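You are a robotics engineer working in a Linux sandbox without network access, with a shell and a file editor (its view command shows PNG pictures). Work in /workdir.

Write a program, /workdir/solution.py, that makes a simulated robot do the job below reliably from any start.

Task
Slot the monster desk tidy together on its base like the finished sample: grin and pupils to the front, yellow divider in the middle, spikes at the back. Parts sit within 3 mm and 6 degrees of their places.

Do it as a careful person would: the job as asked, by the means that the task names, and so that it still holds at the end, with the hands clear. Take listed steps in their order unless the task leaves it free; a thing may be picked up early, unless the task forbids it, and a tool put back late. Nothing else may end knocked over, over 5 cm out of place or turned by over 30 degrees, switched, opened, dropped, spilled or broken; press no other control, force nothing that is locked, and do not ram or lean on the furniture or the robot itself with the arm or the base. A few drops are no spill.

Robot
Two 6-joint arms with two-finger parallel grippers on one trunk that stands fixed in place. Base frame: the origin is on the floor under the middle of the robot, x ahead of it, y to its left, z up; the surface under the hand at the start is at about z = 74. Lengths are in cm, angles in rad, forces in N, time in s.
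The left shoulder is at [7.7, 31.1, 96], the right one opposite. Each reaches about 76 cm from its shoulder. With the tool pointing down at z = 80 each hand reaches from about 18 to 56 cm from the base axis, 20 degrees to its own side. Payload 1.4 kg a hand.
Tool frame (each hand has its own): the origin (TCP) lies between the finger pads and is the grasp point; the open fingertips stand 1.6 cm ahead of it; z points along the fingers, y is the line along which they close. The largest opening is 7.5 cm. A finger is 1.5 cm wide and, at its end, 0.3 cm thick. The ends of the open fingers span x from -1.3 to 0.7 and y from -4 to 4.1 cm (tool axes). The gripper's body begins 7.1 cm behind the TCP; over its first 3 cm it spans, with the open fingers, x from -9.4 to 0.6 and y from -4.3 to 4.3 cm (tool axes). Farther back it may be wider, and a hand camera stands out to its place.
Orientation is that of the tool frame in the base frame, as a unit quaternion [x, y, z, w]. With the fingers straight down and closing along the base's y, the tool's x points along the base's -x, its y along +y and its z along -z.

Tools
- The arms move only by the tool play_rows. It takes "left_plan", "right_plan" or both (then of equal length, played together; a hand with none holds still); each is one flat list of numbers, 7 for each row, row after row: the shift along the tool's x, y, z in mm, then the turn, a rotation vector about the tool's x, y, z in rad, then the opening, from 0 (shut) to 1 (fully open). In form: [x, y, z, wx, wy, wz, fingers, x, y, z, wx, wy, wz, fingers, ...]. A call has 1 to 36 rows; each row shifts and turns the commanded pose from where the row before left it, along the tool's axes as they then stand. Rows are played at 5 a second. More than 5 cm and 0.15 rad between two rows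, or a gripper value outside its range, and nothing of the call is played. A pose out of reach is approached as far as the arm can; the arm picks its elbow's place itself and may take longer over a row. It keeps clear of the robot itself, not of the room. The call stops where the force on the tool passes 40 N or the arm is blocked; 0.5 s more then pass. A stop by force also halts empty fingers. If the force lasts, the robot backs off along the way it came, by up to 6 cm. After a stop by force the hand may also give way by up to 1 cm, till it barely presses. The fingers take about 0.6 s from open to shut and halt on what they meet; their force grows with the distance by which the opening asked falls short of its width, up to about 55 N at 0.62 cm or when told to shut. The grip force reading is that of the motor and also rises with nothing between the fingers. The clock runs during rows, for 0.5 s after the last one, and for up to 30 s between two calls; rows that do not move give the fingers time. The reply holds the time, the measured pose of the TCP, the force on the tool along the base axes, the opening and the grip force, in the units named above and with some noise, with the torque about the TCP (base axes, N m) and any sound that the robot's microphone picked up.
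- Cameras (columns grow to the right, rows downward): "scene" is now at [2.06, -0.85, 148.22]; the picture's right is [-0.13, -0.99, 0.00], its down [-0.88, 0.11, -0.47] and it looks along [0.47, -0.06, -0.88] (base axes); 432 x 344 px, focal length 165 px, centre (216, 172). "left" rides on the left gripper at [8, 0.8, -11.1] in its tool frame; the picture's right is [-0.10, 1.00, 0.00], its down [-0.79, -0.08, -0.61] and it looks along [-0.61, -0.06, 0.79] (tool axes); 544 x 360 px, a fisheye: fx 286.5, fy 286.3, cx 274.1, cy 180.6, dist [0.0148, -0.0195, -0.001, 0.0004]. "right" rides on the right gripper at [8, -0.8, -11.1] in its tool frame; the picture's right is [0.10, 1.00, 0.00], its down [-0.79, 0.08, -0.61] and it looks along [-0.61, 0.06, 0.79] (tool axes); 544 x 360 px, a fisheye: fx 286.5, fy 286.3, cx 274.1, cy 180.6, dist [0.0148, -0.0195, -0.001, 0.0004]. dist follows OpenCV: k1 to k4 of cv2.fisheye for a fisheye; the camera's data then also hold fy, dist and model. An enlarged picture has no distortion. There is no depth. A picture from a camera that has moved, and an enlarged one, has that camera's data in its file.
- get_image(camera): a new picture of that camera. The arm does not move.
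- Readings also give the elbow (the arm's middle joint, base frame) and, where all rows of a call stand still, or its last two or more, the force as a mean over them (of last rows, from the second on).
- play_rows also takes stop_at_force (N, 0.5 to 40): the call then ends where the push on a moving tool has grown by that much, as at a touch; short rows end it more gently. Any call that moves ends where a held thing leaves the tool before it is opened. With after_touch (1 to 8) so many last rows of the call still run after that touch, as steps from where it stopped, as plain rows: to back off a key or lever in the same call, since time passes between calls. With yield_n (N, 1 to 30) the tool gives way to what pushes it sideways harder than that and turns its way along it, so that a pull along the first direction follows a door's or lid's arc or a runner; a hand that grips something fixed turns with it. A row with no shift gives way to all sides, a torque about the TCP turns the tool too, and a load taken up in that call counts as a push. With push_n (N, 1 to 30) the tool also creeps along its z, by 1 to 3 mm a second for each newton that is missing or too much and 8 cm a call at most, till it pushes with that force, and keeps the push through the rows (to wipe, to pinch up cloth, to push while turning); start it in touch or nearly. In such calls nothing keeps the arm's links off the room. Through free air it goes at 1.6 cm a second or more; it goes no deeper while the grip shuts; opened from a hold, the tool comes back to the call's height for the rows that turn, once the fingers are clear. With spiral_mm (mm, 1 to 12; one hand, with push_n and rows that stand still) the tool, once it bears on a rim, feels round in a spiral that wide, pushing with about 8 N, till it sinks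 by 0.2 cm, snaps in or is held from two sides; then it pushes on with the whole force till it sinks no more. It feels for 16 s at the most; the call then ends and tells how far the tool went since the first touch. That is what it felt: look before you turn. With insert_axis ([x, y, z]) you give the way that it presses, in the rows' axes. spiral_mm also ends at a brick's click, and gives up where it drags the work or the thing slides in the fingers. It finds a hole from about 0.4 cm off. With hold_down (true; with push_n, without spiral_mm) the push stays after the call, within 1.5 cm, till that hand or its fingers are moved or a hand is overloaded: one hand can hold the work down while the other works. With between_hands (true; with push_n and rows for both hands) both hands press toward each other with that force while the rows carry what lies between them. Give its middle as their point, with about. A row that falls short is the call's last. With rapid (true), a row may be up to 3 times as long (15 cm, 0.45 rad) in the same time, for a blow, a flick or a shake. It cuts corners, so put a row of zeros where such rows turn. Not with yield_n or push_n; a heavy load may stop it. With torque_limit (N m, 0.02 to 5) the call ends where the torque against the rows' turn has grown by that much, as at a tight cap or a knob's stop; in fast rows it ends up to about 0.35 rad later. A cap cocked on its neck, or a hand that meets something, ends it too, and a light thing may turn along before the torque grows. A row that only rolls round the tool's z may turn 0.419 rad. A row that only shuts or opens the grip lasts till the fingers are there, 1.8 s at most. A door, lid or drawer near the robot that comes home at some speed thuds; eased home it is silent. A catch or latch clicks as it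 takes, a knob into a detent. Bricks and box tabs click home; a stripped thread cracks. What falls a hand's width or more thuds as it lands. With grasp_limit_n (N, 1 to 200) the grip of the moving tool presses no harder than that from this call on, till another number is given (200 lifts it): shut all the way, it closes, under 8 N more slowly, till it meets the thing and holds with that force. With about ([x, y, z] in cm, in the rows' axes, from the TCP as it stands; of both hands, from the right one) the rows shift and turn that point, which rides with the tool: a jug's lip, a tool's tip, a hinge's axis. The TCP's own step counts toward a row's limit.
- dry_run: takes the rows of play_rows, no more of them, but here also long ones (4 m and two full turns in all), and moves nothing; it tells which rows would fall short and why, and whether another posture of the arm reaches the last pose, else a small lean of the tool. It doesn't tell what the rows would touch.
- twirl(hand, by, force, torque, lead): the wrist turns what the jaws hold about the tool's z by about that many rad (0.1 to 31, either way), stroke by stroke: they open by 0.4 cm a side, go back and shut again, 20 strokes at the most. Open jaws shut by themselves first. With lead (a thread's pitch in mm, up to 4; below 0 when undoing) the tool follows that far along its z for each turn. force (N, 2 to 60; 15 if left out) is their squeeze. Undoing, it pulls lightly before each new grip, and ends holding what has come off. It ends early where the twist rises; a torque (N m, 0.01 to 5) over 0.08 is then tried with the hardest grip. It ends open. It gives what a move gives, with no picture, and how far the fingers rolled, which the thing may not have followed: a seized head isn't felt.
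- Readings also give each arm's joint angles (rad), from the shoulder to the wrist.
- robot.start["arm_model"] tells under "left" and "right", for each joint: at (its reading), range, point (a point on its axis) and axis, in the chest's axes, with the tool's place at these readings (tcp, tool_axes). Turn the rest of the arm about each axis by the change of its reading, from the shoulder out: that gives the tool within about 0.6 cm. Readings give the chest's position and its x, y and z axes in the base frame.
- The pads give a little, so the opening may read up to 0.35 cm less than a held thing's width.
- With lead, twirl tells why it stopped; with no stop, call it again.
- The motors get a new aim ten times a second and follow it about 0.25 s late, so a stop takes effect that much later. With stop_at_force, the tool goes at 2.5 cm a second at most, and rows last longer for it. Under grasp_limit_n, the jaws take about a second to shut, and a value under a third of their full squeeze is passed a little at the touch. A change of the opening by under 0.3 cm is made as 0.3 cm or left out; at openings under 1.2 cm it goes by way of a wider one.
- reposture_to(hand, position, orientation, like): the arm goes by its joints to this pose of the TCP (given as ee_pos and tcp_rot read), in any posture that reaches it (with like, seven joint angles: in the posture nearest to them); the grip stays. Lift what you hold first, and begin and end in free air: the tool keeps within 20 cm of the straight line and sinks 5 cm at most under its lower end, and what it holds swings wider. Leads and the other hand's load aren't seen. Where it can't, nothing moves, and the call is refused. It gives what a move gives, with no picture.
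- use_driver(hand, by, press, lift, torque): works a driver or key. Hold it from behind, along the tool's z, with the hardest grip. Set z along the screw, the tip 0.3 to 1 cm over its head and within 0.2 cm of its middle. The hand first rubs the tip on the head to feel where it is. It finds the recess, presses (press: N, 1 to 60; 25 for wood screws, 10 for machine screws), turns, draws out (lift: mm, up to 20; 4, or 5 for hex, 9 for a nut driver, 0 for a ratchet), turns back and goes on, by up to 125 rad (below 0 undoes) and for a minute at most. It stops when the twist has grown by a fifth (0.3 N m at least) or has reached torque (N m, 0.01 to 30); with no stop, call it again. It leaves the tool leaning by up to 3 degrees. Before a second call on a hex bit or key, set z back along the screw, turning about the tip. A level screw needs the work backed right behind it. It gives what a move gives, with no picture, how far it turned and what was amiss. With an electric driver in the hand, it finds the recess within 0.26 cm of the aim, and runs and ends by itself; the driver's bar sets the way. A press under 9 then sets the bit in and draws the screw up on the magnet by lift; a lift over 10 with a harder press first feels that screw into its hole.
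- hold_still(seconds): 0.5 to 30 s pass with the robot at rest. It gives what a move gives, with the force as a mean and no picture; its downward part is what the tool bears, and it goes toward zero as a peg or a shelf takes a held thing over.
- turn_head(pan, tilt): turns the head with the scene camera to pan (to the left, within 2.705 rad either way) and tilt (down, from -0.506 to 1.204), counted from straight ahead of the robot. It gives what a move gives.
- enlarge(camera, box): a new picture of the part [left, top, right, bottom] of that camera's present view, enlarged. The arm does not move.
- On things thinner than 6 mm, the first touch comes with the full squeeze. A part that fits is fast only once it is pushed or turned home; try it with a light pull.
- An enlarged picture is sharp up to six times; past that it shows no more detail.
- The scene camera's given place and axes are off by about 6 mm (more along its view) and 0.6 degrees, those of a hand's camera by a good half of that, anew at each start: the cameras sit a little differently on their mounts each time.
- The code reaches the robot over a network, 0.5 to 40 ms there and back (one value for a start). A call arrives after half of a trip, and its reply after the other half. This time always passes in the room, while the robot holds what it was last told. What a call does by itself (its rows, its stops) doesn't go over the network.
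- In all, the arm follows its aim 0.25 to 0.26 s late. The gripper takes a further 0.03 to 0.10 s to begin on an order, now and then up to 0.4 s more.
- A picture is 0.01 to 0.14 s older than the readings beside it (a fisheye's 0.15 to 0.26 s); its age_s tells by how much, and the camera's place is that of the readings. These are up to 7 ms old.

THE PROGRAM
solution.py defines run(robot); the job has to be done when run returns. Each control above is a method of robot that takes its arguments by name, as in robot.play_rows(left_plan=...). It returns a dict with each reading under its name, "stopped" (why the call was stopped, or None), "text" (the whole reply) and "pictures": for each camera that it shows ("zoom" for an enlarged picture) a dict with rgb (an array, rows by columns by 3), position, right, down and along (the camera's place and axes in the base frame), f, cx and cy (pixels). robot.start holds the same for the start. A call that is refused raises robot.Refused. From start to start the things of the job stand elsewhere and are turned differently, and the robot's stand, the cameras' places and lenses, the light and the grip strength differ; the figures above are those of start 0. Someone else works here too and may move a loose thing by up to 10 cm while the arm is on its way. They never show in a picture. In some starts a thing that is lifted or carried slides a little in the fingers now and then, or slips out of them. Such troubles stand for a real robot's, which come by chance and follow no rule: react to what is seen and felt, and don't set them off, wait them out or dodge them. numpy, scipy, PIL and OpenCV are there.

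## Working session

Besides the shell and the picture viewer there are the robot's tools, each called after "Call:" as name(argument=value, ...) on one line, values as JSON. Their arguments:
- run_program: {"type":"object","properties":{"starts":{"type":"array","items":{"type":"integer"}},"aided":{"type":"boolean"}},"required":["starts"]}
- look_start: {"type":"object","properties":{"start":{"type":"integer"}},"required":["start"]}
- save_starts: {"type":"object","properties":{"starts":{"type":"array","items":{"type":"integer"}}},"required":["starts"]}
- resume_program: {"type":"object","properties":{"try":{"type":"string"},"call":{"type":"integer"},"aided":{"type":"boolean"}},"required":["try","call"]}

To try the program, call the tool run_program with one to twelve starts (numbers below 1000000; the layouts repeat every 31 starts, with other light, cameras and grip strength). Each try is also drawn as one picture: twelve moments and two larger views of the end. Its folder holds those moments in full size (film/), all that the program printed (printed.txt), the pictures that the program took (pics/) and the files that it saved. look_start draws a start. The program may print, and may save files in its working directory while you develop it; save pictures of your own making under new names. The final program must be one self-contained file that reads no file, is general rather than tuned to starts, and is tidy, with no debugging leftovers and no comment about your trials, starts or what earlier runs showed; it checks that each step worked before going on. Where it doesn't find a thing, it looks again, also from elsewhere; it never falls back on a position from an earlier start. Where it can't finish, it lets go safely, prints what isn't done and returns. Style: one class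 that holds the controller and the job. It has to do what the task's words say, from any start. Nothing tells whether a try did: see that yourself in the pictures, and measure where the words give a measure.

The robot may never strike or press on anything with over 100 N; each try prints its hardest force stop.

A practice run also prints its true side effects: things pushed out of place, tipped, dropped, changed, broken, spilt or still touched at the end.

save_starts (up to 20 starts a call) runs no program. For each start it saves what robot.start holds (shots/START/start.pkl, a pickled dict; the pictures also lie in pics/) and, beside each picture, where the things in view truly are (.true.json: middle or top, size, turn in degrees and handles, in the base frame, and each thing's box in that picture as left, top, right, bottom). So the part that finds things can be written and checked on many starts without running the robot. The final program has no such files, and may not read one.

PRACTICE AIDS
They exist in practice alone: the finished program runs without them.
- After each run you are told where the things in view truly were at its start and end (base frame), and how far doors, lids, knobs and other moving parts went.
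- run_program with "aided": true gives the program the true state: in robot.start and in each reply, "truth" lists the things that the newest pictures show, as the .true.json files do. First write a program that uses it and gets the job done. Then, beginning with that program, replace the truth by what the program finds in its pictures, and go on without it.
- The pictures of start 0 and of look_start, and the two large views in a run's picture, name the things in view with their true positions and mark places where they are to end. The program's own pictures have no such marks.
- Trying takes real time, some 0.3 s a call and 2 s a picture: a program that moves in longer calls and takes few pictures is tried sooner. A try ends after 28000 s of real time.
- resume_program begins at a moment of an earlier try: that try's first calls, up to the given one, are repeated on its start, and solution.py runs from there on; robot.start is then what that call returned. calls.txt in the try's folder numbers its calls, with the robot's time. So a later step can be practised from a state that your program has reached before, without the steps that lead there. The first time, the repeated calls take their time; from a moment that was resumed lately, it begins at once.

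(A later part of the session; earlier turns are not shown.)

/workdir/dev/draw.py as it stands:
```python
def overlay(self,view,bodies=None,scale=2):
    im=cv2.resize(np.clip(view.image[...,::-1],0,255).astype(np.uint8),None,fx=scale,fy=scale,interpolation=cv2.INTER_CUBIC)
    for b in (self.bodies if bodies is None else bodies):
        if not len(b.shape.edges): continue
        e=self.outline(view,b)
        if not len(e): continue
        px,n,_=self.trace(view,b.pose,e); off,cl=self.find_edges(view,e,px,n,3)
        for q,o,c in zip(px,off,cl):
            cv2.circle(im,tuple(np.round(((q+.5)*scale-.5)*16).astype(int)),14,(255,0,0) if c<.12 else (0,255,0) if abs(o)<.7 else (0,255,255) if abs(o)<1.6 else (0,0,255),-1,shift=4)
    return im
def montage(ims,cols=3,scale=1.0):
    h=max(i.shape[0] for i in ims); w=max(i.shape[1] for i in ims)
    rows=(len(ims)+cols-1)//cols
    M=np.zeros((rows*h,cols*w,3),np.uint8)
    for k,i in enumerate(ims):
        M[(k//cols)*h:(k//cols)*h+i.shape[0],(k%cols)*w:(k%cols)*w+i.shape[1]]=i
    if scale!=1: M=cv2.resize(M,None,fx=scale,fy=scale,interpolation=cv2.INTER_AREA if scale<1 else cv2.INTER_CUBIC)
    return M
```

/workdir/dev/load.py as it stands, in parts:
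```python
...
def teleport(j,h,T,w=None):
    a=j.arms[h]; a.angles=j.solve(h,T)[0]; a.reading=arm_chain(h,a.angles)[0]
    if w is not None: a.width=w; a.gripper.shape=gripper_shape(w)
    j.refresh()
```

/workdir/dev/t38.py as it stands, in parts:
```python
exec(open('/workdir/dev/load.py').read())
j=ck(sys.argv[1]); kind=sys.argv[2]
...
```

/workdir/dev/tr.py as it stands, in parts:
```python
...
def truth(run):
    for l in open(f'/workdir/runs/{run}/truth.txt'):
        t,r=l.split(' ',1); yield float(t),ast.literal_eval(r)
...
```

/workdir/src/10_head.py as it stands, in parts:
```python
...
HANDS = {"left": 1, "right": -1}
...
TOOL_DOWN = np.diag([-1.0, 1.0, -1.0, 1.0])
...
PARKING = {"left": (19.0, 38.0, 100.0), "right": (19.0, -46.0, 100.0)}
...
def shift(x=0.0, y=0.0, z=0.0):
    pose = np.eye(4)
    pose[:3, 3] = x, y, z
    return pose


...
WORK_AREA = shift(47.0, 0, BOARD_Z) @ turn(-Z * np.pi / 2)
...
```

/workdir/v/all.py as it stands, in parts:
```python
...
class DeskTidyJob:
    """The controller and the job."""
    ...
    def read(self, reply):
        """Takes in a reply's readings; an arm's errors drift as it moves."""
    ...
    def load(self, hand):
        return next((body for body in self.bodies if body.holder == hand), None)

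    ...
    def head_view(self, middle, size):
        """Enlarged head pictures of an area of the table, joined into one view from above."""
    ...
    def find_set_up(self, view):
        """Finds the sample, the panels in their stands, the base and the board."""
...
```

```bash
cd /workdir; cat src/70_job.py src/90_tail.py; cat dev/harness.py
```

```text
    # ---------------------------------------------------------------- handling

    def approach(self, hand, body, grasp):
        """Brings the open fingers round a part, looking again on the way."""
        hold = self.holds([grasp], taking=True)[0]
        self.play(hand, opening=grasp.opening, still=1)
        self.travel(hand, self.backed_off(body.pose @ hold))
        for back in (4.5, 2.9) if grasp.firm else (4.5, 2.0, 0.9):
            self.steer(hand, self.backed_off(body.pose @ hold, back), min(0.2, back / 14), 2)
            if not self.look(hand, body):
                if not body.holder:
                    self.examine(body)
                raise Trouble(f"the {body.kind} is not where it was")
        if self.steer(hand, body.pose @ hold, 0.12, 3) > 0.7:
            raise Trouble(f"the {hand} hand cannot get at the {body.kind}")

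    def take(self, hand, body, grasp):
        """Picks a part up, or takes it from the other hand.

        A leaning pinch pulls the soft arm aside and cocks the panel in its stand. It is kept
        light, and the hand is brought back before it lifts.
        """
        self.approach(hand, body, grasp)
        pose, tool = body.pose, self.tool(hand)
        self.play(hand, opening=0, still=6, grasp_limit_n=LIGHT_GRIP if grasp.lean else GRIP_FORCE)
        if abs(self.arms[hand].width - grasp.width + 0.1) > 0.35 + 2 * abs(grasp.lean):
            self.play(hand, opening=grasp.opening, still=3)
            self.unsettle(body, 0.3, 3.0)
            raise Trouble(f"the {hand} hand missed the {body.kind}")
        if body.holder:
            self.release(body, self.centred(hand, pose, grasp), doubt(0.1, 1.5), hand)
            return
        if grasp.lean:
            self.steer(hand, tool, 0.35, 2)
        self.assume(body, self.centred(hand, pose, grasp), doubt(0.04, 1.0), hand)
        self.unsettle(body, 0.15, 1.0)
        if self.steer(hand, shift(z=LIFT) @ tool, 0.6, 3) > 1.5:
            self.release(body, pose, doubt(0.3, 4.0))
            self.examine(body)
            raise Trouble(f"the {body.kind} sticks")
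        if grasp.lean:
            self.play(hand, still=5, grasp_limit_n=GRIP_FORCE)

    def centred(self, hand, pose, grasp):
        """A part's pose once the fingers have squared it up between their pads."""
        tool = self.tool(hand)
        closing = (pose @ grasp.pose)[:3, 1]
        pose = turn(np.cross(closing, tool[:3, 1]), tool[:3, 3]) @ pose
        return shift(*tool[:3, 1] * ((tool - pose @ grasp.pose)[:3, 3] @ tool[:3, 1])) @ pose

    def carrier(self, body, pose):
        """The tool pose at which a held part has this pose."""
        return pose @ inverse(body.pose) @ self.tool(body.holder)

    def watch(self, body, cameras):
        """Sees how the held part stands now; it may have slid since the last look."""
        for hand in cameras:
            if hand != body.holder:
                self.unsettle(body, 0.1, 0.7)
            self.look(hand, body, self.base)

    def post_watcher(self, body, goal, height):
        """Brings the other hand's camera to face the held part; returns the cameras to go by."""
        hand, other = body.holder, OTHER[body.holder]
        tools = [self.carrier(body, shift(z=z) @ goal) for z in (0, height / 2, height)]
        angles = self.solve(hand, np.array(tools + [self.backed_off(tools[0])]))[0]
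        points = np.vstack([place(shift(z=height / 2) @ goal, skin([body.shape.box], 2.5)),
                            place(self.base.pose, self.base.shape.box.corners + 0.1 * Z)])
        across = unit(self.carrier(body, goal)[:3, 1] * (1, 1, 0))
        path = self.way_to_view(other, points, [0.6 * Z + across, 0.6 * Z - across], others=angles)
        if path is None:
            return [hand]
        self.move(other, path)
        return [other, hand]

    def lower(self, body, goal, mouths, cameras):
        """Lowers the held part step by step till it bears on something; returns its height.

        The goal is asked for anew at each step. Above the mouth of a joint the part waits
        till it is lined up. The soft arm presses by as much as it lags behind its orders.
        """
        arm, hand, lag, waits = self.arms[body.holder], body.holder, 0.0, 0
        feet = body.shape.box.corners * (1, 0, 0)
        for _ in range(50):
            height = body.pose[2, 3] - goal()[2, 3]
            if lag > PRESS * (1 if np.abs(height - np.r_[mouths, 0]).min() < 0.45 else 2):
                break
            error = length(place(shift(z=height) @ goal() - body.pose, feet) * (1, 1, 0.3)).max()
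            ahead = [height - mouth for mouth in mouths if mouth < height + 0.2]
            step = np.clip(0.45 * ahead[0], 0.35, 2.0) if ahead else np.clip(height, 0.6, 2.0)
            if ahead and 0.15 < ahead[0] < 0.7 and error > 0.13 and waits < 4 and cameras:
                step, waits = 0.05, waits + 1
            elif step > 0.5:
                waits = 0
            level = arm.reading[2, 3]
            path = self.line(hand, self.carrier(body, shift(z=height - step) @ goal()))
            self.move(hand, path)
            ordered, sunk = level - arm_chain(hand, path[-1])[0][2, 3], level - arm.reading[2, 3]
            if height - sunk < mouths[0] + 0.25:
                lag = max(ordered - sunk + (lag if sunk < 0.3 else min(lag, 0.2)), 0)
                self.jostle(0.02 + 0.1 * lag, 0.1 + 0.4 * lag)
            near = any(0 < height - sunk - mouth < 1.5 for mouth in mouths)
            self.watch(body, cameras if near else cameras[:1])
        return height

    def release(self, body, pose, doubts, taker=None):
        """Lets a part go, which then settles near this pose, and draws the hand back."""
        hand, grasp = body.holder, GRASPS[body.kind][self.present_grasp(body)]
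        self.play(hand, opening=self.arms[hand].width + 0.45, still=3)
        if grasp.firm:
            self.play(hand, opening=grasp.opening + 1.5 * (body.kind == "side"), still=2)
        self.assume(body, pose, doubts, taker)
        self.move(hand, self.line(hand, self.backed_off(self.tool(hand))))

    def draw_near(self, side, seat_pose):
        """Slides a base that is hard to reach towards the robot by its first, still held, side."""
        hand, ways = side.holder, np.arange(0.1, MAX_DRAG, 0.2)
        points = place(self.base.pose, skin(self.base.shape.solids, 1.0)) - ways[:, None, None] * X
        others = [body for body in self.besides(side) if body.kind not in ("base", *FURNITURE)]
        free = self.distances(points, np.zeros(points.shape[1]), others) > 1.5
        way, grip = ways[np.logical_and.accumulate(free)].max(initial=0), inverse(side.pose) @ self.base.pose
        self.steer(hand, shift(-way) @ self.tool(hand), 0.6, 1)
        self.assume(self.base, side.pose @ grip, self.resting(0.3, 2, 0.05, 0.3)(self.base.pose))
        self.look(hand, self.base)
        self.steer(hand, self.carrier(side, seat_pose()), 0.15, 2)

    def insert(self, seat, way, body):
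        """Puts the held part into its seat."""
        hand, (mouths, bearers) = body.holder, JOINTS[body.kind]

        def goal():
            return self.seat_pose(seat) @ way

        hover = mouths[0] + 3.0
        if length(gap(body.pose, goal())[:2]) > 2:
            self.look(hand, body)
            self.travel(hand, self.carrier(body, shift(z=hover) @ goal()))
        cameras = self.post_watcher(body, goal(), hover)
        self.unsettle(body, 0.3, 2.0)
        self.watch(body, cameras)
        for _ in range(5):
            if self.base.support < 0.3 and len(self.base.spots) > 60 or not all(map(self.occupant, bearers)):
                raise Trouble(f"what should bear the {body.kind} is out of place")
            if self.lower(body, goal, mouths, cameras) < 0.15 * (1 + mouths[-1]):
                break
            self.move(hand, self.line(hand, shift(z=PRESS + 2.5) @ self.tool(hand)))
            self.jostle(0.15, 1.0)
            for bearer in bearers:
                self.look(hand, self.misfit(bearer).body)
            self.watch(body, cameras[::-1])
        else:
            raise Trouble(f"the {body.kind} does not go in")
        if self.base.pose[0, 3] > HANDY_X and len(self.assembly()) == 1:
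            self.draw_near(body, goal)
        self.release(body, body.pose, doubt(0.12, (4.0 if body.kind == "side" else 1.5, 1.5, 1.5)))
        seen = [self.look(camera, body) and body.support > 0.55 for camera in cameras]
        if not all(seen) or not self.occupant(seat):
            self.examine(body)
        if self.occupant(seat):
            self.fasten(body, self.base.pose @ SEATS[seat][1] @ way, doubt(0.04, (1.0, 0.3, 0.4)))

    def set_down(self, pose, rest, body):
        """Leaves the held part on the board at a pose, from which it settles into its rest."""
        hand = body.holder
        self.look(hand, body)
        self.travel(hand, self.carrier(body, shift(z=LIFT) @ pose))
        self.lower(body, lambda: pose, (0.3,), [])
        self.release(body, rest, self.resting(0.4, 5, 0.05, 1.5)(rest))
        if not self.look(hand, body):
            self.examine(body)

    def hand_over(self, grasp, body):
        """Passes the held panel to the other hand, which takes it by this grasp."""
        giver = body.holder
        self.look(giver, body)
        pose = self.meeting(body, giver, inverse(body.pose) @ self.tool(giver), grasp)
        if pose is None:
            raise Trouble("the hands cannot meet")
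        self.travel(giver, self.carrier(body, pose))
        self.unsettle(body, 0.2, 2.0)
        self.look(giver, body)
        self.take(OTHER[giver], body, grasp)

    def carry_out(self, moves):
        """Makes the cheapest of these moves; tells whether there was a possible one."""
        move = min(moves, key=lambda move: move.cost, default=Record(cost=np.inf))
        if np.isinf(move.cost):
            return False
        self.park(OTHER[move.hand])
        if not move.body.holder:
            self.take(move.hand, move.body, move.grasp)
        move.action(move.body)
        return True

    def put_away(self, body):
        """Leaves a part on a free spot of the board, if that can be done."""
        ends = [left for left, _ in self.stopovers(body)]
        self.carry_out([self.cheapest(body, self.origin(body), ends)])

    # ---------------------------------------------------------------- the job

    def survey(self):
        """Looks the table over with the head and checks what is known; returns that view."""
        for hand in sorted(HANDS, key=lambda hand: bool(self.load(hand))):
            self.park(hand)
        self.read(self.robot.turn_head(pan=0.0, tilt=1.05))
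        view = self.head_view(WORK_AREA[:3, 3], (64, 124))
        if self.base:
            self.follow_base(view)
            self.review(view)
        else:
            self.find_set_up(view)
        return view

    def calibrate(self, hand):
        """Learns an arm's errors from a view of the base and of its own fingertips."""
        points = place(self.base.pose, 1.2 * self.base.shape.box.corners + Z)
        path = self.way_to_view(hand, points, [(-1, HANDS[hand], 1.6)], margin=3.9)
        if path is not None:
            self.move(hand, path)
        view = self.hand_view(hand, points, 360)
        self.observe(view)
        self.fit(view, [self.arms[hand].gripper])
        self.park(hand)

    def seek(self, kind):
        """Looks for missing parts where the head sees a hint of them, then all over."""
        sweep = [(x, y, 1) for x in (0, 18, -18, 36, -36) for y in (11, -9)]
        self.look_for(kind, [*self.hints(self.survey(), kind)[:4], *place(self.board.pose, sweep)])

    def advance(self, seat):
        """Makes one move towards filling a seat."""
        kind, fit = SEATS[seat][0], self.misfit(seat)
        if fit.distance < 1.5 and not fit.body.holder:
            self.examine(fit.body)
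            if self.occupant(seat):
                return
        if self.missing(kind):
            self.seek(kind)
        fit = self.misfit(seat)
        bodies = [fit.body] if fit.distance < 3 else self.loose(kind)
        if not self.carry_out([self.plan(body, seat) for body in bodies]):
            for body in filter(None, map(self.load, HANDS)):
                self.put_away(body)
            raise Trouble(f"no {kind} can be brought to its place")

    def shut_in(self, eye):
        """Whether an eye will be hard to fetch once the panels are in their seats."""
        bodies = self.bodies
        self.bodies = [body for body in bodies if body.kind not in PANEL_COLOURS] + [
            Record(kind=kind, shape=SHAPES[kind], pose=self.base.pose @ pose, holder=None)
            for kind, pose in SEATS.values() if kind != "eye"]
        cost, self.bodies = self.plan(eye, "left eye").cost, bodies
        return cost > 12

    def fetch_eyes(self):
        """Brings eyes out from behind the base while that can still be done."""
        for eye in self.loose("eye"):
            if eye.pose[0, 3] > self.base.pose[0, 3] and self.shut_in(eye):
                self.put_away(eye)

    def confirm(self):
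        """Checks the finished tidy from the front, once from each side."""
        points = place(self.base.pose, SHAPES["sample"].box.corners)
        for side in (1, -1):
            view = self.view_of(points, [self.base.pose[:3, :3] @ (0.5 * side, -1, 1)], 300)
            self.jostle(0.05, 0.3)
            self.review(view)

    def open_seats(self):
        return [seat for seat in SEATS if not self.base or not self.occupant(seat)]

    def work(self):
        """Takes stock, fills the open seats in turn and checks the result."""
        view = self.survey()
        if not self.base:
            self.find_set_up(self.view_of(place(WORK_AREA, SHAPES["board"].box.corners), [Z], 360))
        if not self.base:
            raise Trouble("the base was not found")
        spots = self.hints(view, "eye")[:3]
        if not self.calibrated:
            for hand in HANDS:
                self.calibrate(hand)
            self.calibrated = True
        self.look_for("eye", spots)
        if self.missing("eye"):
            self.seek("eye")
        for _ in range(MAX_MOVES):
            if not self.open_seats():
                self.confirm()
            if not self.open_seats():
                return
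            seat = self.open_seats()[0]
            if SEATS[seat][0] != "eye" and not any(map(self.load, HANDS)):
                self.fetch_eyes()
            self.advance(seat)
            if self.occupant(seat):
                self.setbacks = 0
        raise Trouble("the parts do not stay in their places")

    def run(self):
        """Does the job, starting afresh after each setback, and leaves the hands empty and clear."""
        troubles = (Trouble, self.robot.Refused, np.linalg.LinAlgError)
        for _ in range(MAX_ATTEMPTS):
            try:
                self.work()
                break
            except troubles as trouble:
                print(f"Setback: {trouble}.")
                self.setbacks += 1
        for hand in HANDS:
            with contextlib.suppress(*troubles):
                if self.load(hand):
                    self.put_away(self.load(hand))
            with contextlib.suppress(*troubles):
                self.park(hand)
        left = self.open_seats()
        print(f"Not done: {', '.join(left)}." if left else "The desk tidy is complete.")


def run(robot):
    DeskTidyJob(robot).run()

import pickle,time,traceback,os
np.set_printoptions(precision=2,suppress=True,linewidth=250)
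def mmdeg(g): return np.r_[g[:3]*10,g[3:]/DEGREE]
class Counter:
    def __init__(s,r): s.r=r; s.n=0; s.start=r.start; s.Refused=r.Refused
    def __getattr__(s,k):
        def call(**kw): s.n+=1; return getattr(s.r,k)(**kw)
        return call
class Dev(DeskTidyJob):
    n=0; truth=None; t0=time.time(); pics=True; seen={}
    def log(s,*a):
        with open('log.txt','a') as f: print(f"{s.readings['t']:6.1f} #{s.robot.n}",*a,file=f)
    def read(s,reply):
        r=super().read(reply)
        if reply.get('truth'):
            s.truth=reply['truth']
            with open('truth.txt','a') as f: print(s.readings['t'],str(s.truth),file=f)
        if reply.get('stopped'): s.log('STOPPED',reply['stopped'],reply['text'][:200].split('\nleft_ee')[0].replace('\n',' '))
        for l in reply.get('text','').split('\n'):
            if 'sound' in l or 'heard' in l or 'thud' in l or 'click' in l: s.log('SOUND',l)
        return r
    def play(s,hand,path=(),opening=None,still=0,**o):
        a=s.arms[hand]; q0=a.angles.copy(); r=super().play(hand,path,opening,still,**o)
        with open('raw.pkl','ab') as f: pickle.dump((s.robot.n,hand,q0,np.reshape(path,(-1,6)),a.angles.copy(),s.readings[hand+'_joint angles'],s.readings[hand+'_wrist_force'],bool(s.low)),f)
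        return r
    def save(s,view,tag='',bodies=None):
        s.n+=1
        if s.pics:
            im=overlay(s,view,bodies,scale=1); cv2.putText(im,f"{s.n} t{s.readings['t']:.0f} {view.holder} {tag}",(4,34),0,.55,(0,0,255),1); cv2.imwrite(f"o{s.n:03d}.jpg",im)
    def observe(s,view,focus=None):
        p0=view.pose.copy(); f0=focus.pose.copy() if focus else None; ok=super().observe(view,focus); s.save(view); g=gap(p0,view.pose)
        s.log('    look',s.n,view.holder,f"cam {length(g[:3])*10:.1f}mm {length(g[3:])/DEGREE:.2f}d",' '.join(f"{b.kind[:3]}{'*' if b is focus else ''}:{len(b.spots)}/{b.support:.2f}" for b in s.bodies if b.kind not in('board',) and len(getattr(b,'spots',[]))>5),f"d{mmdeg(gap(np.eye(4),inverse(f0)@focus.pose)).round(1)}" if focus else '','' if ok else 'LOST')
        return ok
    def find_set_up(s,view):
        super().find_set_up(view); s.save(view); s.log('parts',[b.kind for b in s.bodies])
    def work(s):
        try: super().work()
        except Trouble as e: s.log('TROUBLE',e); checkpoint(s); raise
    def advance(s,seat):
        checkpoint(s); s.log('ADVANCE',seat); super().advance(seat)
        s.log('SEATS',' '.join(f"{k}:{m.distance*10:.1f}mm/{m.angle/DEGREE:.1f}d" for k in SEATS for m in [s.misfit(k)] if m.distance<3))
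    def fasten(s,body,pose,doubts):
        s.log('FASTEN',body.kind,mmdeg(gap(np.eye(4),inverse(pose)@body.pose)).round(1)); super().fasten(body,pose,doubts)
    def plan(s,body,seat):
        t=time.process_time(); m=super().plan(body,seat)
        s.log('plan',body.kind,body.holder,body.pose[:3,3].round(1),f"{m.cost:.2f}",*((m.hand,m.grasp.pose[:3,2:].T.ravel(),'w',round(m.grasp.width,1),'lean',round(m.grasp.lean/DEGREE),m.action.func.__name__) if np.isfinite(m.cost) else ()),f"cpu {time.process_time()-t:.1f}"); return m
    def examine(s,body):
        super().examine(body); s.log('EXAMINED',body.kind,place(body.pose,body.shape.middle).round(1),'z',body.pose[:3,2],'y',body.pose[:3,1],'' if any(b is body for b in s.bodies) else 'FORGOTTEN')
    def make_out(s,view,kind):
        t=time.process_time(); pickle.dump(({k:v for k,v in s.__dict__.items() if k not in('robot','low')},view),open(f'mo{s.robot.n}.pkl','wb')) if kind!='eye' else 0
        b=super().make_out(view,kind); s.save(view); s.log('made out',kind,s.n,b and (b.pose[:3,3].round(1),round(b.support,2)),f"cpu {time.process_time()-t:.1f}"); return b
    def put_away(s,body):
        s.log('PUT AWAY',body.kind); super().put_away(body); s.log('put at',body.pose[:3,3],body.pose[:3,2])
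    def steer(s,hand,goal,tolerance=0.1,tries=3):
        r=super().steer(hand,goal,tolerance,tries); s.log('    steer',hand,f"{r:.2f}/{tolerance:.2f}"); return r
    def take(s,hand,body,grasp):
        super().take(hand,body,grasp); s.log('TAKEN',hand,s.arms[hand].width,s.readings[hand+'_gripper_force'],f'rise {s.arms[hand].reading[2,3]-s.lv:.2f}')
    def approach(s,hand,body,grasp):
        super().approach(hand,body,grasp); s.lv=s.arms[hand].reading[2,3]
    def lower(s,body,goal,mouths,cameras):
        s.low=(body,goal); r=super().lower(body,goal,mouths,cameras); s.low=None; s.log('LOWERED',f"{r*10:.1f}mm"); return r
    low=None
    def watch(s,body,cameras):
        super().watch(body,cameras)
        if s.low: s.log('  off',mmdeg(gap(np.eye(4),inverse(s.low[1]())@body.pose)).round(1),'F',s.readings[body.holder+'_wrist_force'],'w',s.arms[body.holder].width)
def checkpoint(j):
    d={k:v for k,v in j.__dict__.items() if k not in('robot','low')}; pickle.dump(d,open(f'ck{j.robot.n}.pkl','wb'))
def resume(robot,path):
    j=Dev.__new__(Dev); j.__dict__=pickle.load(open(path,'rb')); j.robot=Counter(robot); j.robot.n=int(path.split('ck')[-1][:-4]); return j
def run(robot):
    j=resume(robot,RESUME) if RESUME else Dev(Counter(robot))
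    try: experiment(j)
    except Exception: j.log(traceback.format_exc()); print('EXC',traceback.format_exc()[-200:])
    j.log('real',round(time.time()-j.t0),'cpu',round(time.process_time()))
RESUME=None
```

```bash
cd /workdir; cp -r src bak/src_0920; cat dev/brief.sh; dev/brief.sh 033_start3 "plan [dsf]|TAKEN|TROUBLE|FASTEN|LOWERED|EXAM|STOPPED|SEATS|made out" 170 | head -90
```

```text
#!/bin/bash
# brief.sh run [pattern]: the main events of a run
grep -E "${2:-plan|FASTEN|LOWERED|TROUBLE|Trouble:|Error|STOPPED|SOUND|LOST|real|EXAMINED|made out}" runs/$1/log.txt | cut -c1-${3:-170}
  45.1 #18 made out eye 5 (array([ 53. , -22.5,  74.9]), np.float64(0.73)) cpu 1.3
  52.9 #20 EXAMINED eye [ 53.  -22.6  76.4] z [-0.   -0.04  1.  ] y [ 0.04 -1.   -0.04] FORGOTTEN
  59.5 #22 made out eye 8 (array([ 28.3, -28.1,  74. ]), np.float64(0.66)) cpu 2.1
  68.8 #24 EXAMINED eye [ 27.9 -28.2  75.5] z [-0.05 -0.    1.  ] y [1.   0.03 0.05] 
  76.1 #26 made out eye 11 (array([ 33.1, -12. ,  77.9]), np.float64(1.0)) cpu 0.9
  84.0 #28 EXAMINED eye [ 32.8 -12.1  76.4] z [ 0.02 -0.03 -1.  ] y [ 0.03 -1.    0.03] FORGOTTEN
  96.6 #39 EXAMINED eye [ 27.4 -28.5  75.7] z [-0.02 -0.01  1.  ] y [1.   0.01 0.02] FORGOTTEN
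 101.0 #41 made out eye 16 (array([ 50.7, -29.1,  77.9]), np.float64(0.76)) cpu 1.1
 107.4 #43 EXAMINED eye [ 50.8 -29.1  76.4] z [ 0.02  0.01 -1.  ] y [0.95 0.31 0.02] FORGOTTEN
 111.5 #45 made out eye 19 (array([ 42.1, -26.4,  74.9]), np.float64(0.9)) cpu 0.9
 116.8 #47 EXAMINED eye [ 42.1 -26.5  76.4] z [-0.01 -0.01  1.  ] y [0.86 0.51 0.01] FORGOTTEN
 121.5 #49 made out eye 22 None cpu 0.8
 125.5 #51 made out eye 24 (array([ 42. , -34.2,  74.9]), np.float64(1.0)) cpu 1.0
 129.7 #53 EXAMINED eye [ 41.9 -34.1  76.4] z [-0.03  0.03  1.  ] y [-0.86  0.51 -0.04] 
 140.3 #56 made out eye 27 (array([52.5, 10.2, 74.9]), np.float64(0.84)) cpu 0.9
 148.0 #58 EXAMINED eye [52.6 10.  76.4] z [ 0.   -0.05  1.  ] y [-0.05 -1.   -0.05] FORGOTTEN
 154.6 #60 made out eye 30 (array([28.6,  3.9, 74. ]), np.float64(0.76)) cpu 1.0
 161.8 #62 EXAMINED eye [28.6  3.9 75.5] z [-0.  0.  1.] y [-0.88 -0.48 -0.  ] FORGOTTEN
 173.4 #65 made out eye 33 None cpu 0.8
 181.2 #67 made out eye 35 (array([ 29.5, -13.3,  77. ]), np.float64(0.97)) cpu 1.0
 186.4 #69 EXAMINED eye [ 29.5 -13.3  75.5] z [-0.01  0.   -1.  ] y [ 1.    0.02 -0.01] FORGOTTEN
 200.9 #72 made out eye 38 (array([62.8, 13.4, 74.9]), np.float64(1.0)) cpu 1.8
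 209.3 #74 EXAMINED eye [62.8 13.4 76.4] z [0.01 0.01 1.  ] y [-0.75 -0.66  0.01] FORGOTTEN
 219.2 #77 made out eye 41 (array([62.8, 13.4, 75.7]), np.float64(0.74)) cpu 1.0
 232.4 #80 EXAMINED eye [62.5 14.8 75.8] z [-0.26  0.97  0.02] y [ 0.02 -0.02  1.  ] FORGOTTEN
 244.1 #83 made out eye 44 None cpu 0.1
 255.5 #86 made out eye 46 None cpu 0.0
 261.8 #88 made out eye 48 (array([48.5, 27.6, 74.9]), np.float64(0.97)) cpu 1.1
 269.5 #90 EXAMINED eye [48.5 27.6 76.4] z [-0. -0.  1.] y [0.62 0.79 0.  ] FORGOTTEN
 269.5 #90 plan side None [44.7 21.  74.9] 0.14 left [ 0.5   0.   -0.87 -2.1   0.    7.57] w 0.6 lean 0 insert cpu 0.1
 269.5 #90 plan side None [44.5 35.6 74.9] 0.14 left [ 0.5   0.   -0.87 -2.1   0.    7.57] w 0.6 lean 0 insert cpu 0.1
 289.1 #101 TAKEN left 0.49 53.2 rise 3.65
 316.7 #133 LOWERED 0.0mm
 340.3 #144 EXAMINED side [51.  -0.8 79.7] z [0.   0.17 0.99] y [-0.01  0.99 -0.17] 
 340.3 #144 SEATS right side:7.0mm/9.7d
 355.0 #148 EXAMINED side [51.  -0.8 79.7] z [0.   0.17 0.99] y [-0.01  0.99 -0.17] 
 355.0 #148 plan side None [51.  -1.6 75.4] 0.14 left [ 0.5   0.   -0.87 -2.1   0.    7.57] w 0.6 lean 0 insert cpu 0.0
 379.4 #162 TAKEN left 0.49 52.5 rise 3.63
 398.3 #188 LOWERED 0.3mm
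 403.1 #193 FASTEN side [ 0.1 -0.5  0.2  0.1  0.1 -0.2]
 403.1 #193 SEATS right side:0.0mm/0.0d
 403.1 #193 plan side None [44.5 35.6 74.9] 0.02 left [-0.17  0.   -0.98  2.03  0.    7.6 ] w 0.6 lean 0 insert cpu 0.0
 426.6 #204 TAKEN left 0.49 53.1 rise 3.61
 455.4 #236 LOWERED 0.9mm
 460.6 #241 FASTEN side [ 0.1  0.6  0.9 -0.2 -0.2  0.1]
 460.6 #241 SEATS right side:1.1mm/0.3d left side:0.0mm/0.0d
 460.6 #241 plan divider None [60.7 21.3 74.9] 6.29 left [ 0.87  0.   -0.5   1.83  0.    7.24] w 0.6 lean 10 insert cpu 1.3
 500.5 #260 TAKEN left 0.49 53.6 rise 3.99
 551.0 #305 LOWERED 1.0mm
 555.9 #310 FASTEN divider [ 1.1 -0.3  1.   0.2  0.1 -0.1]
 555.9 #310 SEATS right side:1.4mm/0.3d left side:1.3mm/0.5d divider:0.0mm/0.0d
 555.9 #310 plan spiked None [56.9 36.8 74.9] 4.88 left [-0.64  0.   -0.77 -1.87  0.    9.16] w 0.6 lean 7 insert cpu 1.2
 597.3 #326 TAKEN left 0.53 52.9 rise 3.65
 642.2 #369 LOWERED 2.1mm
 647.0 #374 FASTEN spiked [-0.7 -0.4  2.1 -1.  -0.5 -0.4]
 647.0 #374 SEATS right side:1.6mm/0.7d left side:1.4mm/0.7d divider:3.1mm/0.6d spikes:0.0mm/0.0d
 696.2 #381 EXAMINED divider [51.   3.4 80. ] z [-0.   -0.01  1.  ] y [1.   0.02 0.  ] 
 696.2 #381 plan divider None [51.   3.4 76. ] inf cpu 20.7
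 696.2 #381 TROUBLE no divider can be brought to its place
 731.5 #392 made out eye 181 (array([ 53.6, -22.2,  74.9]), np.float64(0.71)) cpu 1.3
 739.6 #394 EXAMINED eye [ 53.6 -22.2  76.4] z [0.01 0.04 1.  ] y [-0.01  1.   -0.04] FORGOTTEN
 744.8 #396 made out eye 184 (array([ 50.5, -20.7,  74.9]), np.float64(0.85)) cpu 1.3
 752.6 #398 EXAMINED eye [ 50.5 -20.7  76.4] z [0. 0. 1.] y [ 0.94  0.35 -0.  ] FORGOTTEN
 756.5 #400 made out eye 187 None cpu 2.4
 770.8 #411 made out eye 190 None cpu 2.5
 778.1 #413 made out eye 192 (array([47.7, -7.1, 74.9]), np.float64(0.97)) cpu 1.3
 785.3 #415 EXAMINED eye [47.5 -7.2 76.4] z [-0.01 -0.01  1.  ] y [ 0.73 -0.68 -0.  ] FORGOTTEN
 792.4 #417 made out eye 195 (array([ 41.9, -34. ,  74.9]), np.float64(1.0)) cpu 1.2
 797.4 #419 EXAMINED eye [ 42.  -34.1  76.4] z [-0.02 -0.    1.  ] y [ 0.88 -0.47  0.01] FORGOTTEN
 803.4 #421 made out eye 198 (array([ 34.1, -13.4,  75.7]), np.float64(0.81)) cpu 1.3
 808.0 #423 EXAMINED eye [ 32.6 -13.4  75.6] z [-1.   -0.01 -0.05] y [-0.05 -0.02  1.  ] FORGOTTEN
 819.2 #426 made out eye 201 (array([45. ,  6.7, 74.9]), np.float64(0.77)) cpu 1.2
 828.8 #428 EXAMINED eye [45.3  7.1 76.5] z [0.05 0.02 1.  ] y [-1.   -0.04  0.05] FORGOTTEN
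 832.7 #430 made out eye 204 None cpu 2.3
 848.0 #433 made out eye 206 (array([53.5, -9. , 74.9]), np.float64(0.67)) cpu 1.3
 854.2 #435 EXAMINED eye [53.6 -8.9 76.4] z [0.01 0.   1.  ] y [-0.69 -0.73  0.01] FORGOTTEN
 859.7 #437 made out eye 209 (array([32.7, -2. , 74.9]), np.float64(0.81)) cpu 2.4
 867.8 #439 EXAMINED eye [32.7 -1.8 76.4] z [-0.05 -0.04  1.  ] y [-0.99 -0.11 -0.05] FORGOTTEN
 882.7 #442 made out eye 212 None cpu 0.0
 886.4 #444 made out eye 214 (array([27.6, 17.9, 77. ]), np.float64(0.97)) cpu 1.1
 894.3 #446 EXAMINED eye [27.7 17.9 75.5] z [ 0.03  0.01 -1.  ] y [0.85 0.53 0.03] FORGOTTEN
 906.7 #449 made out eye 217 None cpu 0.1
 918.1 #452 made out eye 219 None cpu 1.2
 922.7 #454 made out eye 221 None cpu 1.4
 936.2 #458 EXAMINED divider [51.   3.4 79.9] z [-0.   -0.01  1.  ] y [1.   0.03 0.  ] 
 936.2 #458 plan divider None [51.   3.5 75.9] inf cpu 21.1
 936.2 #458 TROUBLE no divider can be brought to its place
 972.0 #469 made out eye 226 (array([48.9, -7.9, 74.9]), np.float64(0.75)) cpu 1.3
 981.7 #471 EXAMINED eye [48.9 -7.9 76.4] z [-0.03  0.02  1.  ] y [ 0.99 -0.15  0.03] FORGOTTEN
 989.9 #473 made out eye 229 (array([48.4, -6.3, 74.9]), np.float64(0.8)) cpu 1.4
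```

```bash
cd /workdir; cat montage.py; cd runs/033_start3; ls | grep -v "^o[0-9]" | head -30; ls pics | head -5; python3 ../../montage.py ../../v/m.png 3 0.75 o001.jpg o005.jpg o008.jpg o011.jpg o019.jpg o024.jpg
```

```text
import sys,cv2,numpy as np
def montage(ims,cols=3,scale=1.0):
    h=max(i.shape[0] for i in ims); w=max(i.shape[1] for i in ims)
    rows=(len(ims)+cols-1)//cols
    M=np.zeros((rows*h,cols*w,3),np.uint8)
    for k,i in enumerate(ims):
        M[(k//cols)*h:(k//cols)*h+i.shape[0],(k%cols)*w:(k%cols)*w+i.shape[1]]=i
    if scale!=1: M=cv2.resize(M,None,fx=scale,fy=scale,interpolation=cv2.INTER_AREA if scale<1 else cv2.INTER_CUBIC)
    return M
if __name__=='__main__':
    out=sys.argv[1]; cols=int(sys.argv[2]); scale=float(sys.argv[3])
    ims=[]
    for f in sys.argv[4:]:
        i=cv2.imread(f); cv2.putText(i,f.split('/')[-1][:-4],(4,14),0,0.45,(0,255,255),1); ims.append(i)
    cv2.imwrite(out,montage(ims,cols,scale))
calls.txt
ck144.pkl
ck193.pkl
ck241.pkl
ck310.pkl
ck374.pkl
ck381.pkl
ck454.pkl
ck458.pkl
ck537.pkl
ck541.pkl
ck599.pkl
ck604.pkl
ck613.pkl
ck617.pkl
ck626.pkl
ck630.pkl
ck639.pkl
ck643.pkl
ck652.pkl
ck656.pkl
ck665.pkl
ck669.pkl
ck678.pkl
ck682.pkl
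ck691.pkl
ck695.pkl
ck704.pkl
ck708.pkl
ck90.pkl
000_left.json
000_left.png
000_right.json
000_right.png
000_scene.json
```

View /workdir/v/m.png

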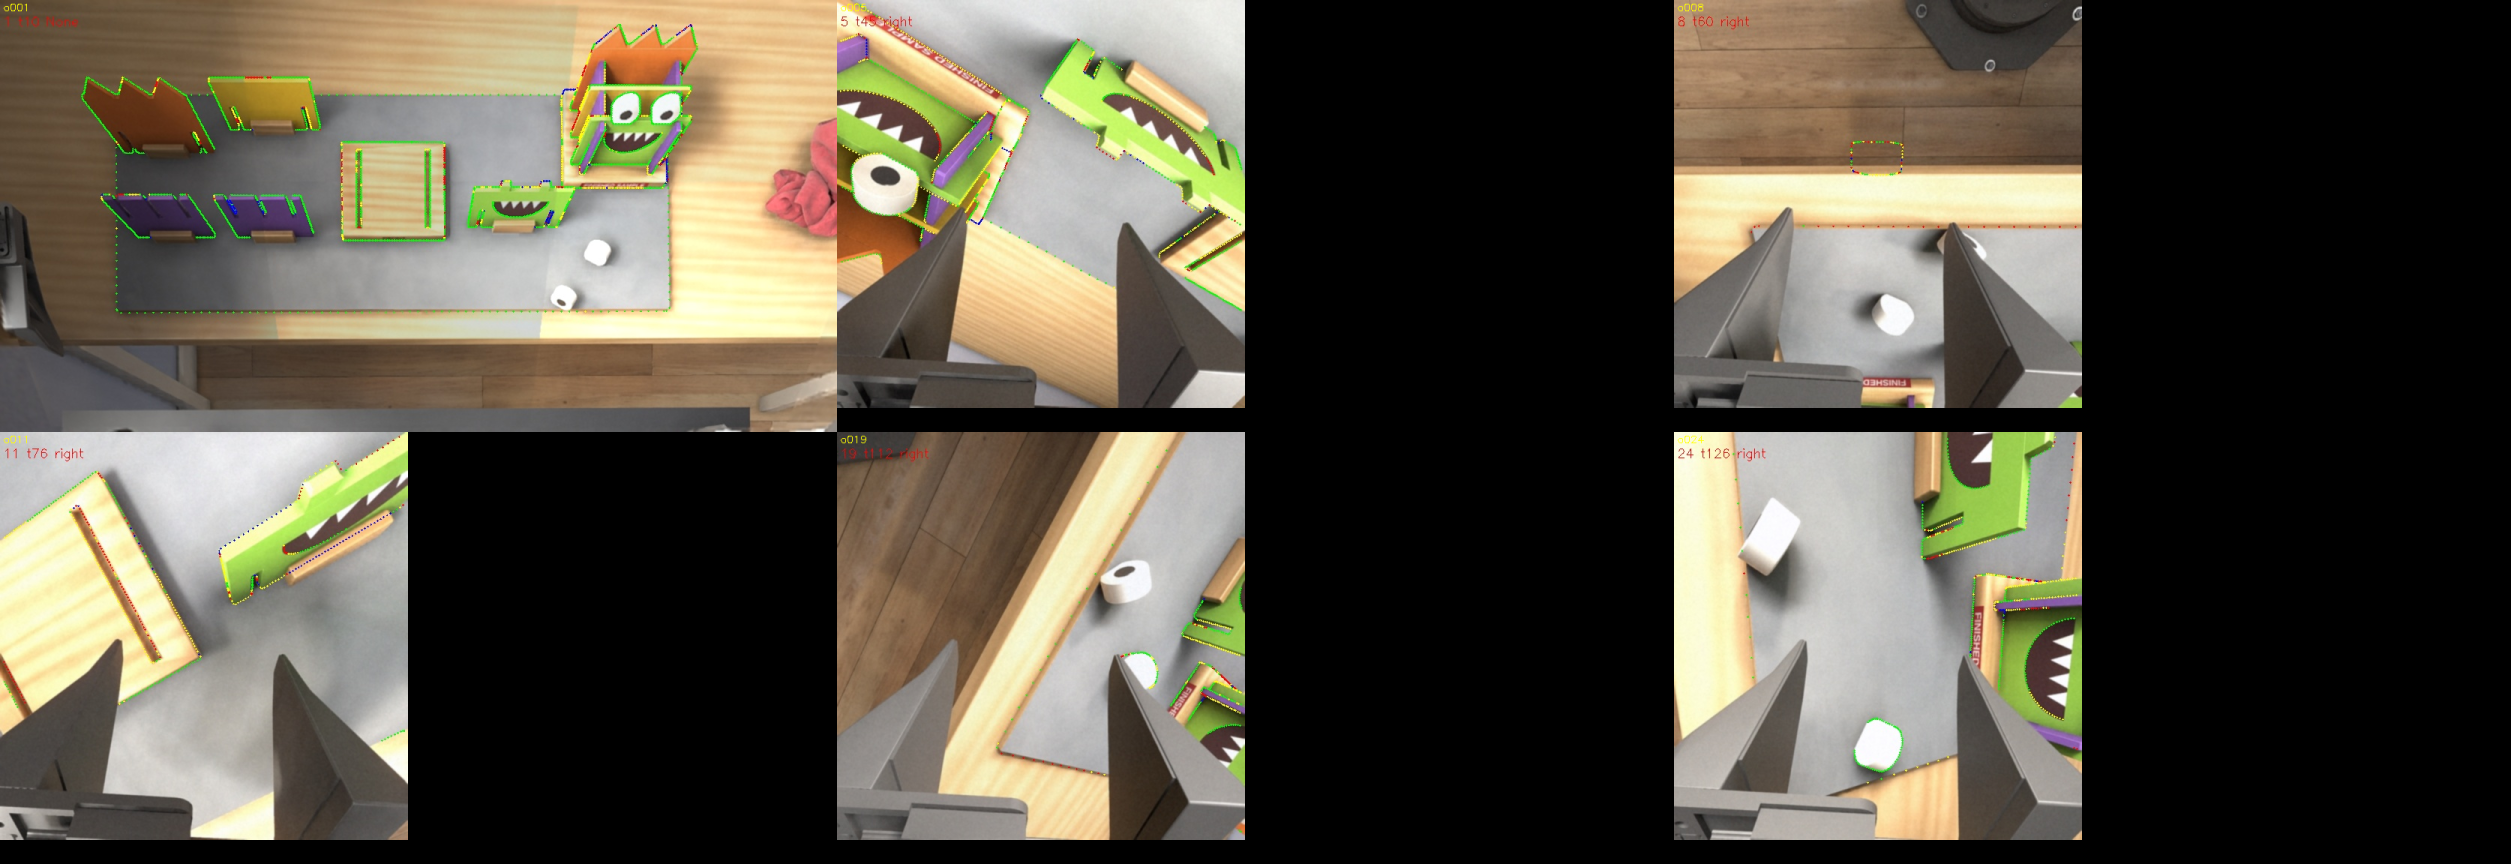

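```bash
cd /workdir; cat dev/load.py; ls dev; ls runs/033_start3/pics | head -30; head -12 runs/033_start3/calls.txt | cut -c1-200; ls shots | head -40 | tr '\n' ' '
```

```text
import os; os.environ['OPENBLAS_NUM_THREADS']='1'
import glob,pickle,time,sys
exec(compile(''.join(open(f).read() for f in sorted(glob.glob('/workdir/src/*.py')))+open('/workdir/dev/draw.py').read(),'/workdir/v/all.py','exec'))
open('/workdir/v/all.py','w').write(''.join(open(f).read() for f in sorted(glob.glob('/workdir/src/*.py')))+open('/workdir/dev/draw.py').read())
np.set_printoptions(precision=2,suppress=True,linewidth=200)
class Fake:
    def __init__(s,n,L):
        s.start=pickle.load(open(f'/workdir/shots/{n}/start.pkl','rb')); s.L=L; s.i=0
    def get_image(s,camera): return {**s.L[0]['state'],'pictures':{'scene':s.L[0]['pic']}}
    def enlarge(s,camera,box):
        s.i=s.i%4+1; return {'pictures':{'zoom':s.L[s.i]['pic']}}
def yaw(P): return np.degrees(np.arctan2(P[1,0],P[0,0]))
def ck(path):
    j=DeskTidyJob.__new__(DeskTidyJob); j.__dict__=pickle.load(open('/workdir/runs/'+path+'.pkl','rb')); j.__dict__.setdefault('base',j.named('base')[0]); j.__dict__.setdefault('board',j.named('board')[0]); j.__dict__.setdefault('setbacks',0); return j
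def teleport(j,h,T,w=None):
    a=j.arms[h]; a.angles=j.solve(h,T)[0]; a.reading=arm_chain(h,a.angles)[0]
    if w is not None: a.width=w; a.gripper.shape=gripper_shape(w)
    j.refresh()
att.py
brief.sh
build.sh
cal.pkl
draw.py
e1.py
e2.py
e3.py
e4.py
e5.py
ed.py
harness.py
lib0.py
load.py
meas.py
montage.py
raw.py
synth.py
t1.py
t10.py
t11.py
t12.py
t13.py
t14.py
t15.py
t16.py
t17.py
t18.py
t19.py
t2.py
t20.py
t21.py
t22.py
t3.py
t30.py
t31.py
t32.py
t33.py
t34.py
t35.py
t36.py
t37.py
t38.py
t39.py
t4.py
t5.py
t6.py
t7.py
t8.py
t9.py
tr.py
x1.py
x2.py
x3.py
x4.py
x5.py
x6.py
x7.py
x8.py
x9.py
000_left.json
000_left.png
000_right.json
000_right.png
000_scene.json
000_scene.png
005_scene.json
005_scene.png
006_zoom.json
006_zoom.png
007_zoom.json
007_zoom.png
008_zoom.json
008_zoom.png
009_zoom.json
009_zoom.png
010_zoom.json
010_zoom.png
011_zoom.json
011_zoom.png
014_zoom.json
014_zoom.png
019_zoom.json
019_zoom.png
024_zoom.json
024_zoom.png
027_zoom.json
027_zoom.png
030_zoom.json
030_zoom.png
1 3.0 s play_rows
2 8.9 s play_rows
3 10.0 s turn_head
4 10.0 s get_image
5 10.2 s enlarge
6 10.2 s enlarge
7 10.3 s enlarge
8 10.4 s enlarge
9 10.5 s enlarge
10 10.6 s enlarge
11 21.9 s play_rows
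12 21.9 s enlarge
0 1 10 11 12 13 14 15 16 17 18 19 2 20 21 22 23 24 25 26 27 28 29 3 30 4 5 6 7 8 9 
```

```bash
cd /workdir; cat runs/033_start3/pics/005_scene.json; echo; cat runs/033_start3/pics/006_zoom.json; echo; head -c 1500 runs/033_start3/truth.txt; echo; ls runs | wc -l; for r in runs/02[3-9]* runs/03*; do echo -n "$(basename $r):$(ls $r/pics | grep scene.png | sed -n 2p | cut -c1-3) "; done
```

```text
{"position": [2.32, -0.01, 148.41], "right": [-0.0012, -1.0, 0.0], "down": [-0.8685, 0.001, -0.4958], "along": [0.4958, -0.0006, -0.8685], "f": 217.4, "cx": 216.0, "cy": 172.0, "age_s": 0.048}
{"position": [2.32, -0.01, 148.41], "right": [-0.0012, -1.0, 0.0], "down": [-0.8685, 0.0011, -0.4958], "along": [0.4958, -0.0006, -0.8685], "f": 799.9, "cx": 618.9, "cy": 233.1, "age_s": 0.017}
0.0 [{'name': 'side panel', 'centre': [44.5, 19.5, 79.2], 'size': [11.2, 0.6, 8.7], 'yaw': -90.0, 'tilt': 0, 'foot_top_z': [74.9, 83.6]}, {'name': 'side panel', 'centre': [44.5, 34.0, 79.2], 'size': [11.2, 0.6, 8.7], 'yaw': -90.0, 'tilt': 0, 'foot_top_z': [74.9, 83.6]}, {'name': 'spiked panel', 'centre': [57.0, 35.0, 80.9], 'size': [13.2, 0.6, 12.0], 'yaw': -90.0, 'tilt': 0, 'foot_top_z': [74.9, 86.9]}, {'name': 'divider panel', 'centre': [60.5, 19.5, 78.9], 'size': [13.2, 0.6, 8.0], 'yaw': -90.0, 'tilt': 0, 'foot_top_z': [74.9, 82.9]}, {'name': 'face panel', 'centre': [46.0, -15.5, 79.5], 'size': [13.2, 0.6, 9.2], 'yaw': -90.0, 'tilt': 0, 'foot_top_z': [74.9, 84.1]}, {'name': 'wooden eye', 'centre': [34.5, -22.7, 76.4], 'size': [3.4, 1.6, 3.0], 'yaw': -122.0, 'tilt': 0, 'foot_top_z': [74.9, 77.9]}, {'name': 'wooden eye', 'centre': [41.1, -27.7, 76.4], 'size': [3.4, 1.6, 3.0], 'yaw': 61.0, 'tilt': 0, 'foot_top_z': [74.9, 77.9]}, {'name': 'desk tidy base', 'centre': [50.5, 2.0, 75.6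], 'size': [15.0, 13.6, 1.4], 'yaw': -90.0, 'tilt': 0, 'foot_top_z': [74.9, 76.3]}, {'name': 'desk tidy project board', 'centre': [49.5, 2.0, 75.4], 'size': [82.0, 32.0, 2.9], 'yaw': -90.0, 'tilt': 0, 'foot_top_z': [74.0, 76.9]}, {'name': 'finished desk tidy', 'centre': [58.3, -30.5, 81.6], 'size': [15.0, 13.6, 13.4], 'yaw': -90.0, 'tilt': 0, 'foot_top_z': [74.9, 88.3]}]
3.0 [{'name': 'side panel', 'centre': [44.5, 19.5, 79.2], 'size': [11.2, 0.6, 8.7], 'yaw': -90.0, 'tilt': 0, 'foot_top_z': [74.9, 
97
023_start33:005 023_start36:005 023_start37:005 023_start40:005 023_start41:005 023_start42:005 023_start44:005 023_start47:005 023_start48:005 023_start49:005 023_start50:005 023_start51:005 024_start15: 024_start36: 025_start0: 026_start15:005 027_start15:005 028_start15:005 029_start10:005 029_start15:005 029_start16:005 029_start22:005 030_start10:005 030_start15:005 030_start22:005 030_start28:005 031_start22: 032_start22: 033_start10:005 033_start12:005 033_start15:005 033_start17:005 033_start28:005 033_start3:005 033_start33:005 033_start44:005 
```

```bash
cd /workdir; cat > dev/heads.py <<'E'
"""offline head views from the pictures of earlier runs"""
exec(open('/workdir/dev/load.py').read())
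import json,ast
def pic(base):
    d=json.load(open(base+'.json')); d['rgb']=cv2.imread(base+'.png')[...,::-1].copy(); return d
class Replay:
    Refused=RuntimeError
    def __init__(s,run):
        s.run=run; n=int(run.split('start')[-1]); s.start=pickle.load(open(f'/workdir/shots/{n%31}/start.pkl','rb'))
        fs=sorted(glob.glob(run+'/pics/*_*.png')); i=[k for k,f in enumerate(fs) if f.endswith('scene.png')][1]; s.fs=[f[:-4] for f in fs[i:]]; s.i=0
        s.truth=ast.literal_eval(open(run+'/truth.txt').readline().split(' ',1)[1])
    def get_image(s,camera): return {'pictures':{'scene':pic(s.fs[0])}}
    def enlarge(s,camera,box): s.i+=1; return {'pictures':{'zoom':pic(s.fs[s.i])}}
def head(run):
    r=Replay(run); j=DeskTidyJob(r)
    for h in HANDS: teleport(j,h,shift(*PARKING[h])@TOOL_DOWN)
    j.read=lambda reply: reply
    v=j.head_view(WORK_AREA[:3,3],(64,124)); j.find_set_up(v); del j.read; j.robot=None
    return j,v,r.truth
if __name__=='__main__':
    seen=set(); os.makedirs('/workdir/v/heads',exist_ok=True)
    for run in sorted(glob.glob('/workdir/runs/0[2-9]*'),reverse=True):
        n=int(run.split('start')[-1])
        if n in seen or not os.path.exists(run+'/pics/005_scene.png') or not os.path.exists(run+'/truth.txt') or os.path.exists(f'/workdir/v/heads/{n}.pkl'): continue
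        seen.add(n)
        try: j,v,t=head(run)
        except Exception as e: print(run,repr(e)); continue
        v.distances={}; pickle.dump((j.__dict__,v,t),open(f'/workdir/v/heads/{n}.pkl','wb')); print(n,[b.kind[:3] for b in j.bodies if b.kind not in('stand','room')])
E
time python3 dev/heads.py
```

```text
44 ['sam', 'sid', 'sid', 'spi', 'div', 'fac', 'bas', 'boa']
33 ['sam', 'sid', 'sid', 'spi', 'div', 'fac', 'bas', 'boa']
3 ['sam', 'sid', 'sid', 'spi', 'div', 'fac', 'bas', 'boa']
28 ['sam', 'sid', 'sid', 'spi', 'div', 'fac', 'bas', 'boa']
17 ['sam', 'sid', 'sid', 'spi', 'div', 'fac', 'bas', 'boa']
15 ['sam', 'sid', 'sid', 'spi', 'div', 'fac', 'bas', 'boa']
12 ['sam', 'sid', 'sid', 'spi', 'div', 'fac', 'bas', 'boa']
10 ['sam', 'sid', 'sid', 'spi', 'div', 'fac', 'bas', 'boa']
22 ['sam', 'sid', 'sid', 'spi', 'div', 'fac', 'bas', 'boa']
16 ['sam', 'sid', 'sid', 'spi', 'div', 'fac', 'bas', 'boa']
51 ['sam', 'sid', 'sid', 'spi', 'div', 'fac', 'bas', 'boa']
50 ['sam', 'sid', 'sid', 'spi', 'div', 'fac', 'bas', 'boa']
49 ['sam', 'sid', 'sid', 'spi', 'div', 'fac', 'bas', 'boa']
48 ['sam', 'sid', 'sid', 'spi', 'div', 'fac', 'bas', 'boa']
47 ['sam', 'sid', 'sid', 'spi', 'div', 'fac', 'bas', 'boa']
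42 ['sam', 'sid', 'sid', 'spi', 'div', 'fac', 'bas', 'boa']
41 ['sam', 'sid', 'sid', 'spi', 'div', 'fac', 'bas', 'boa']
40 ['sam', 'sid', 'sid', 'spi', 'div', 'fac', 'bas', 'boa']
37 ['sam', 'sid', 'sid', 'spi', 'div', 'fac', 'bas', 'boa']
36 ['sam', 'sid', 'sid', 'spi', 'div', 'fac', 'bas', 'boa']
real	2m0.999s
user	2m0.915s
sys	0m1.268s
```

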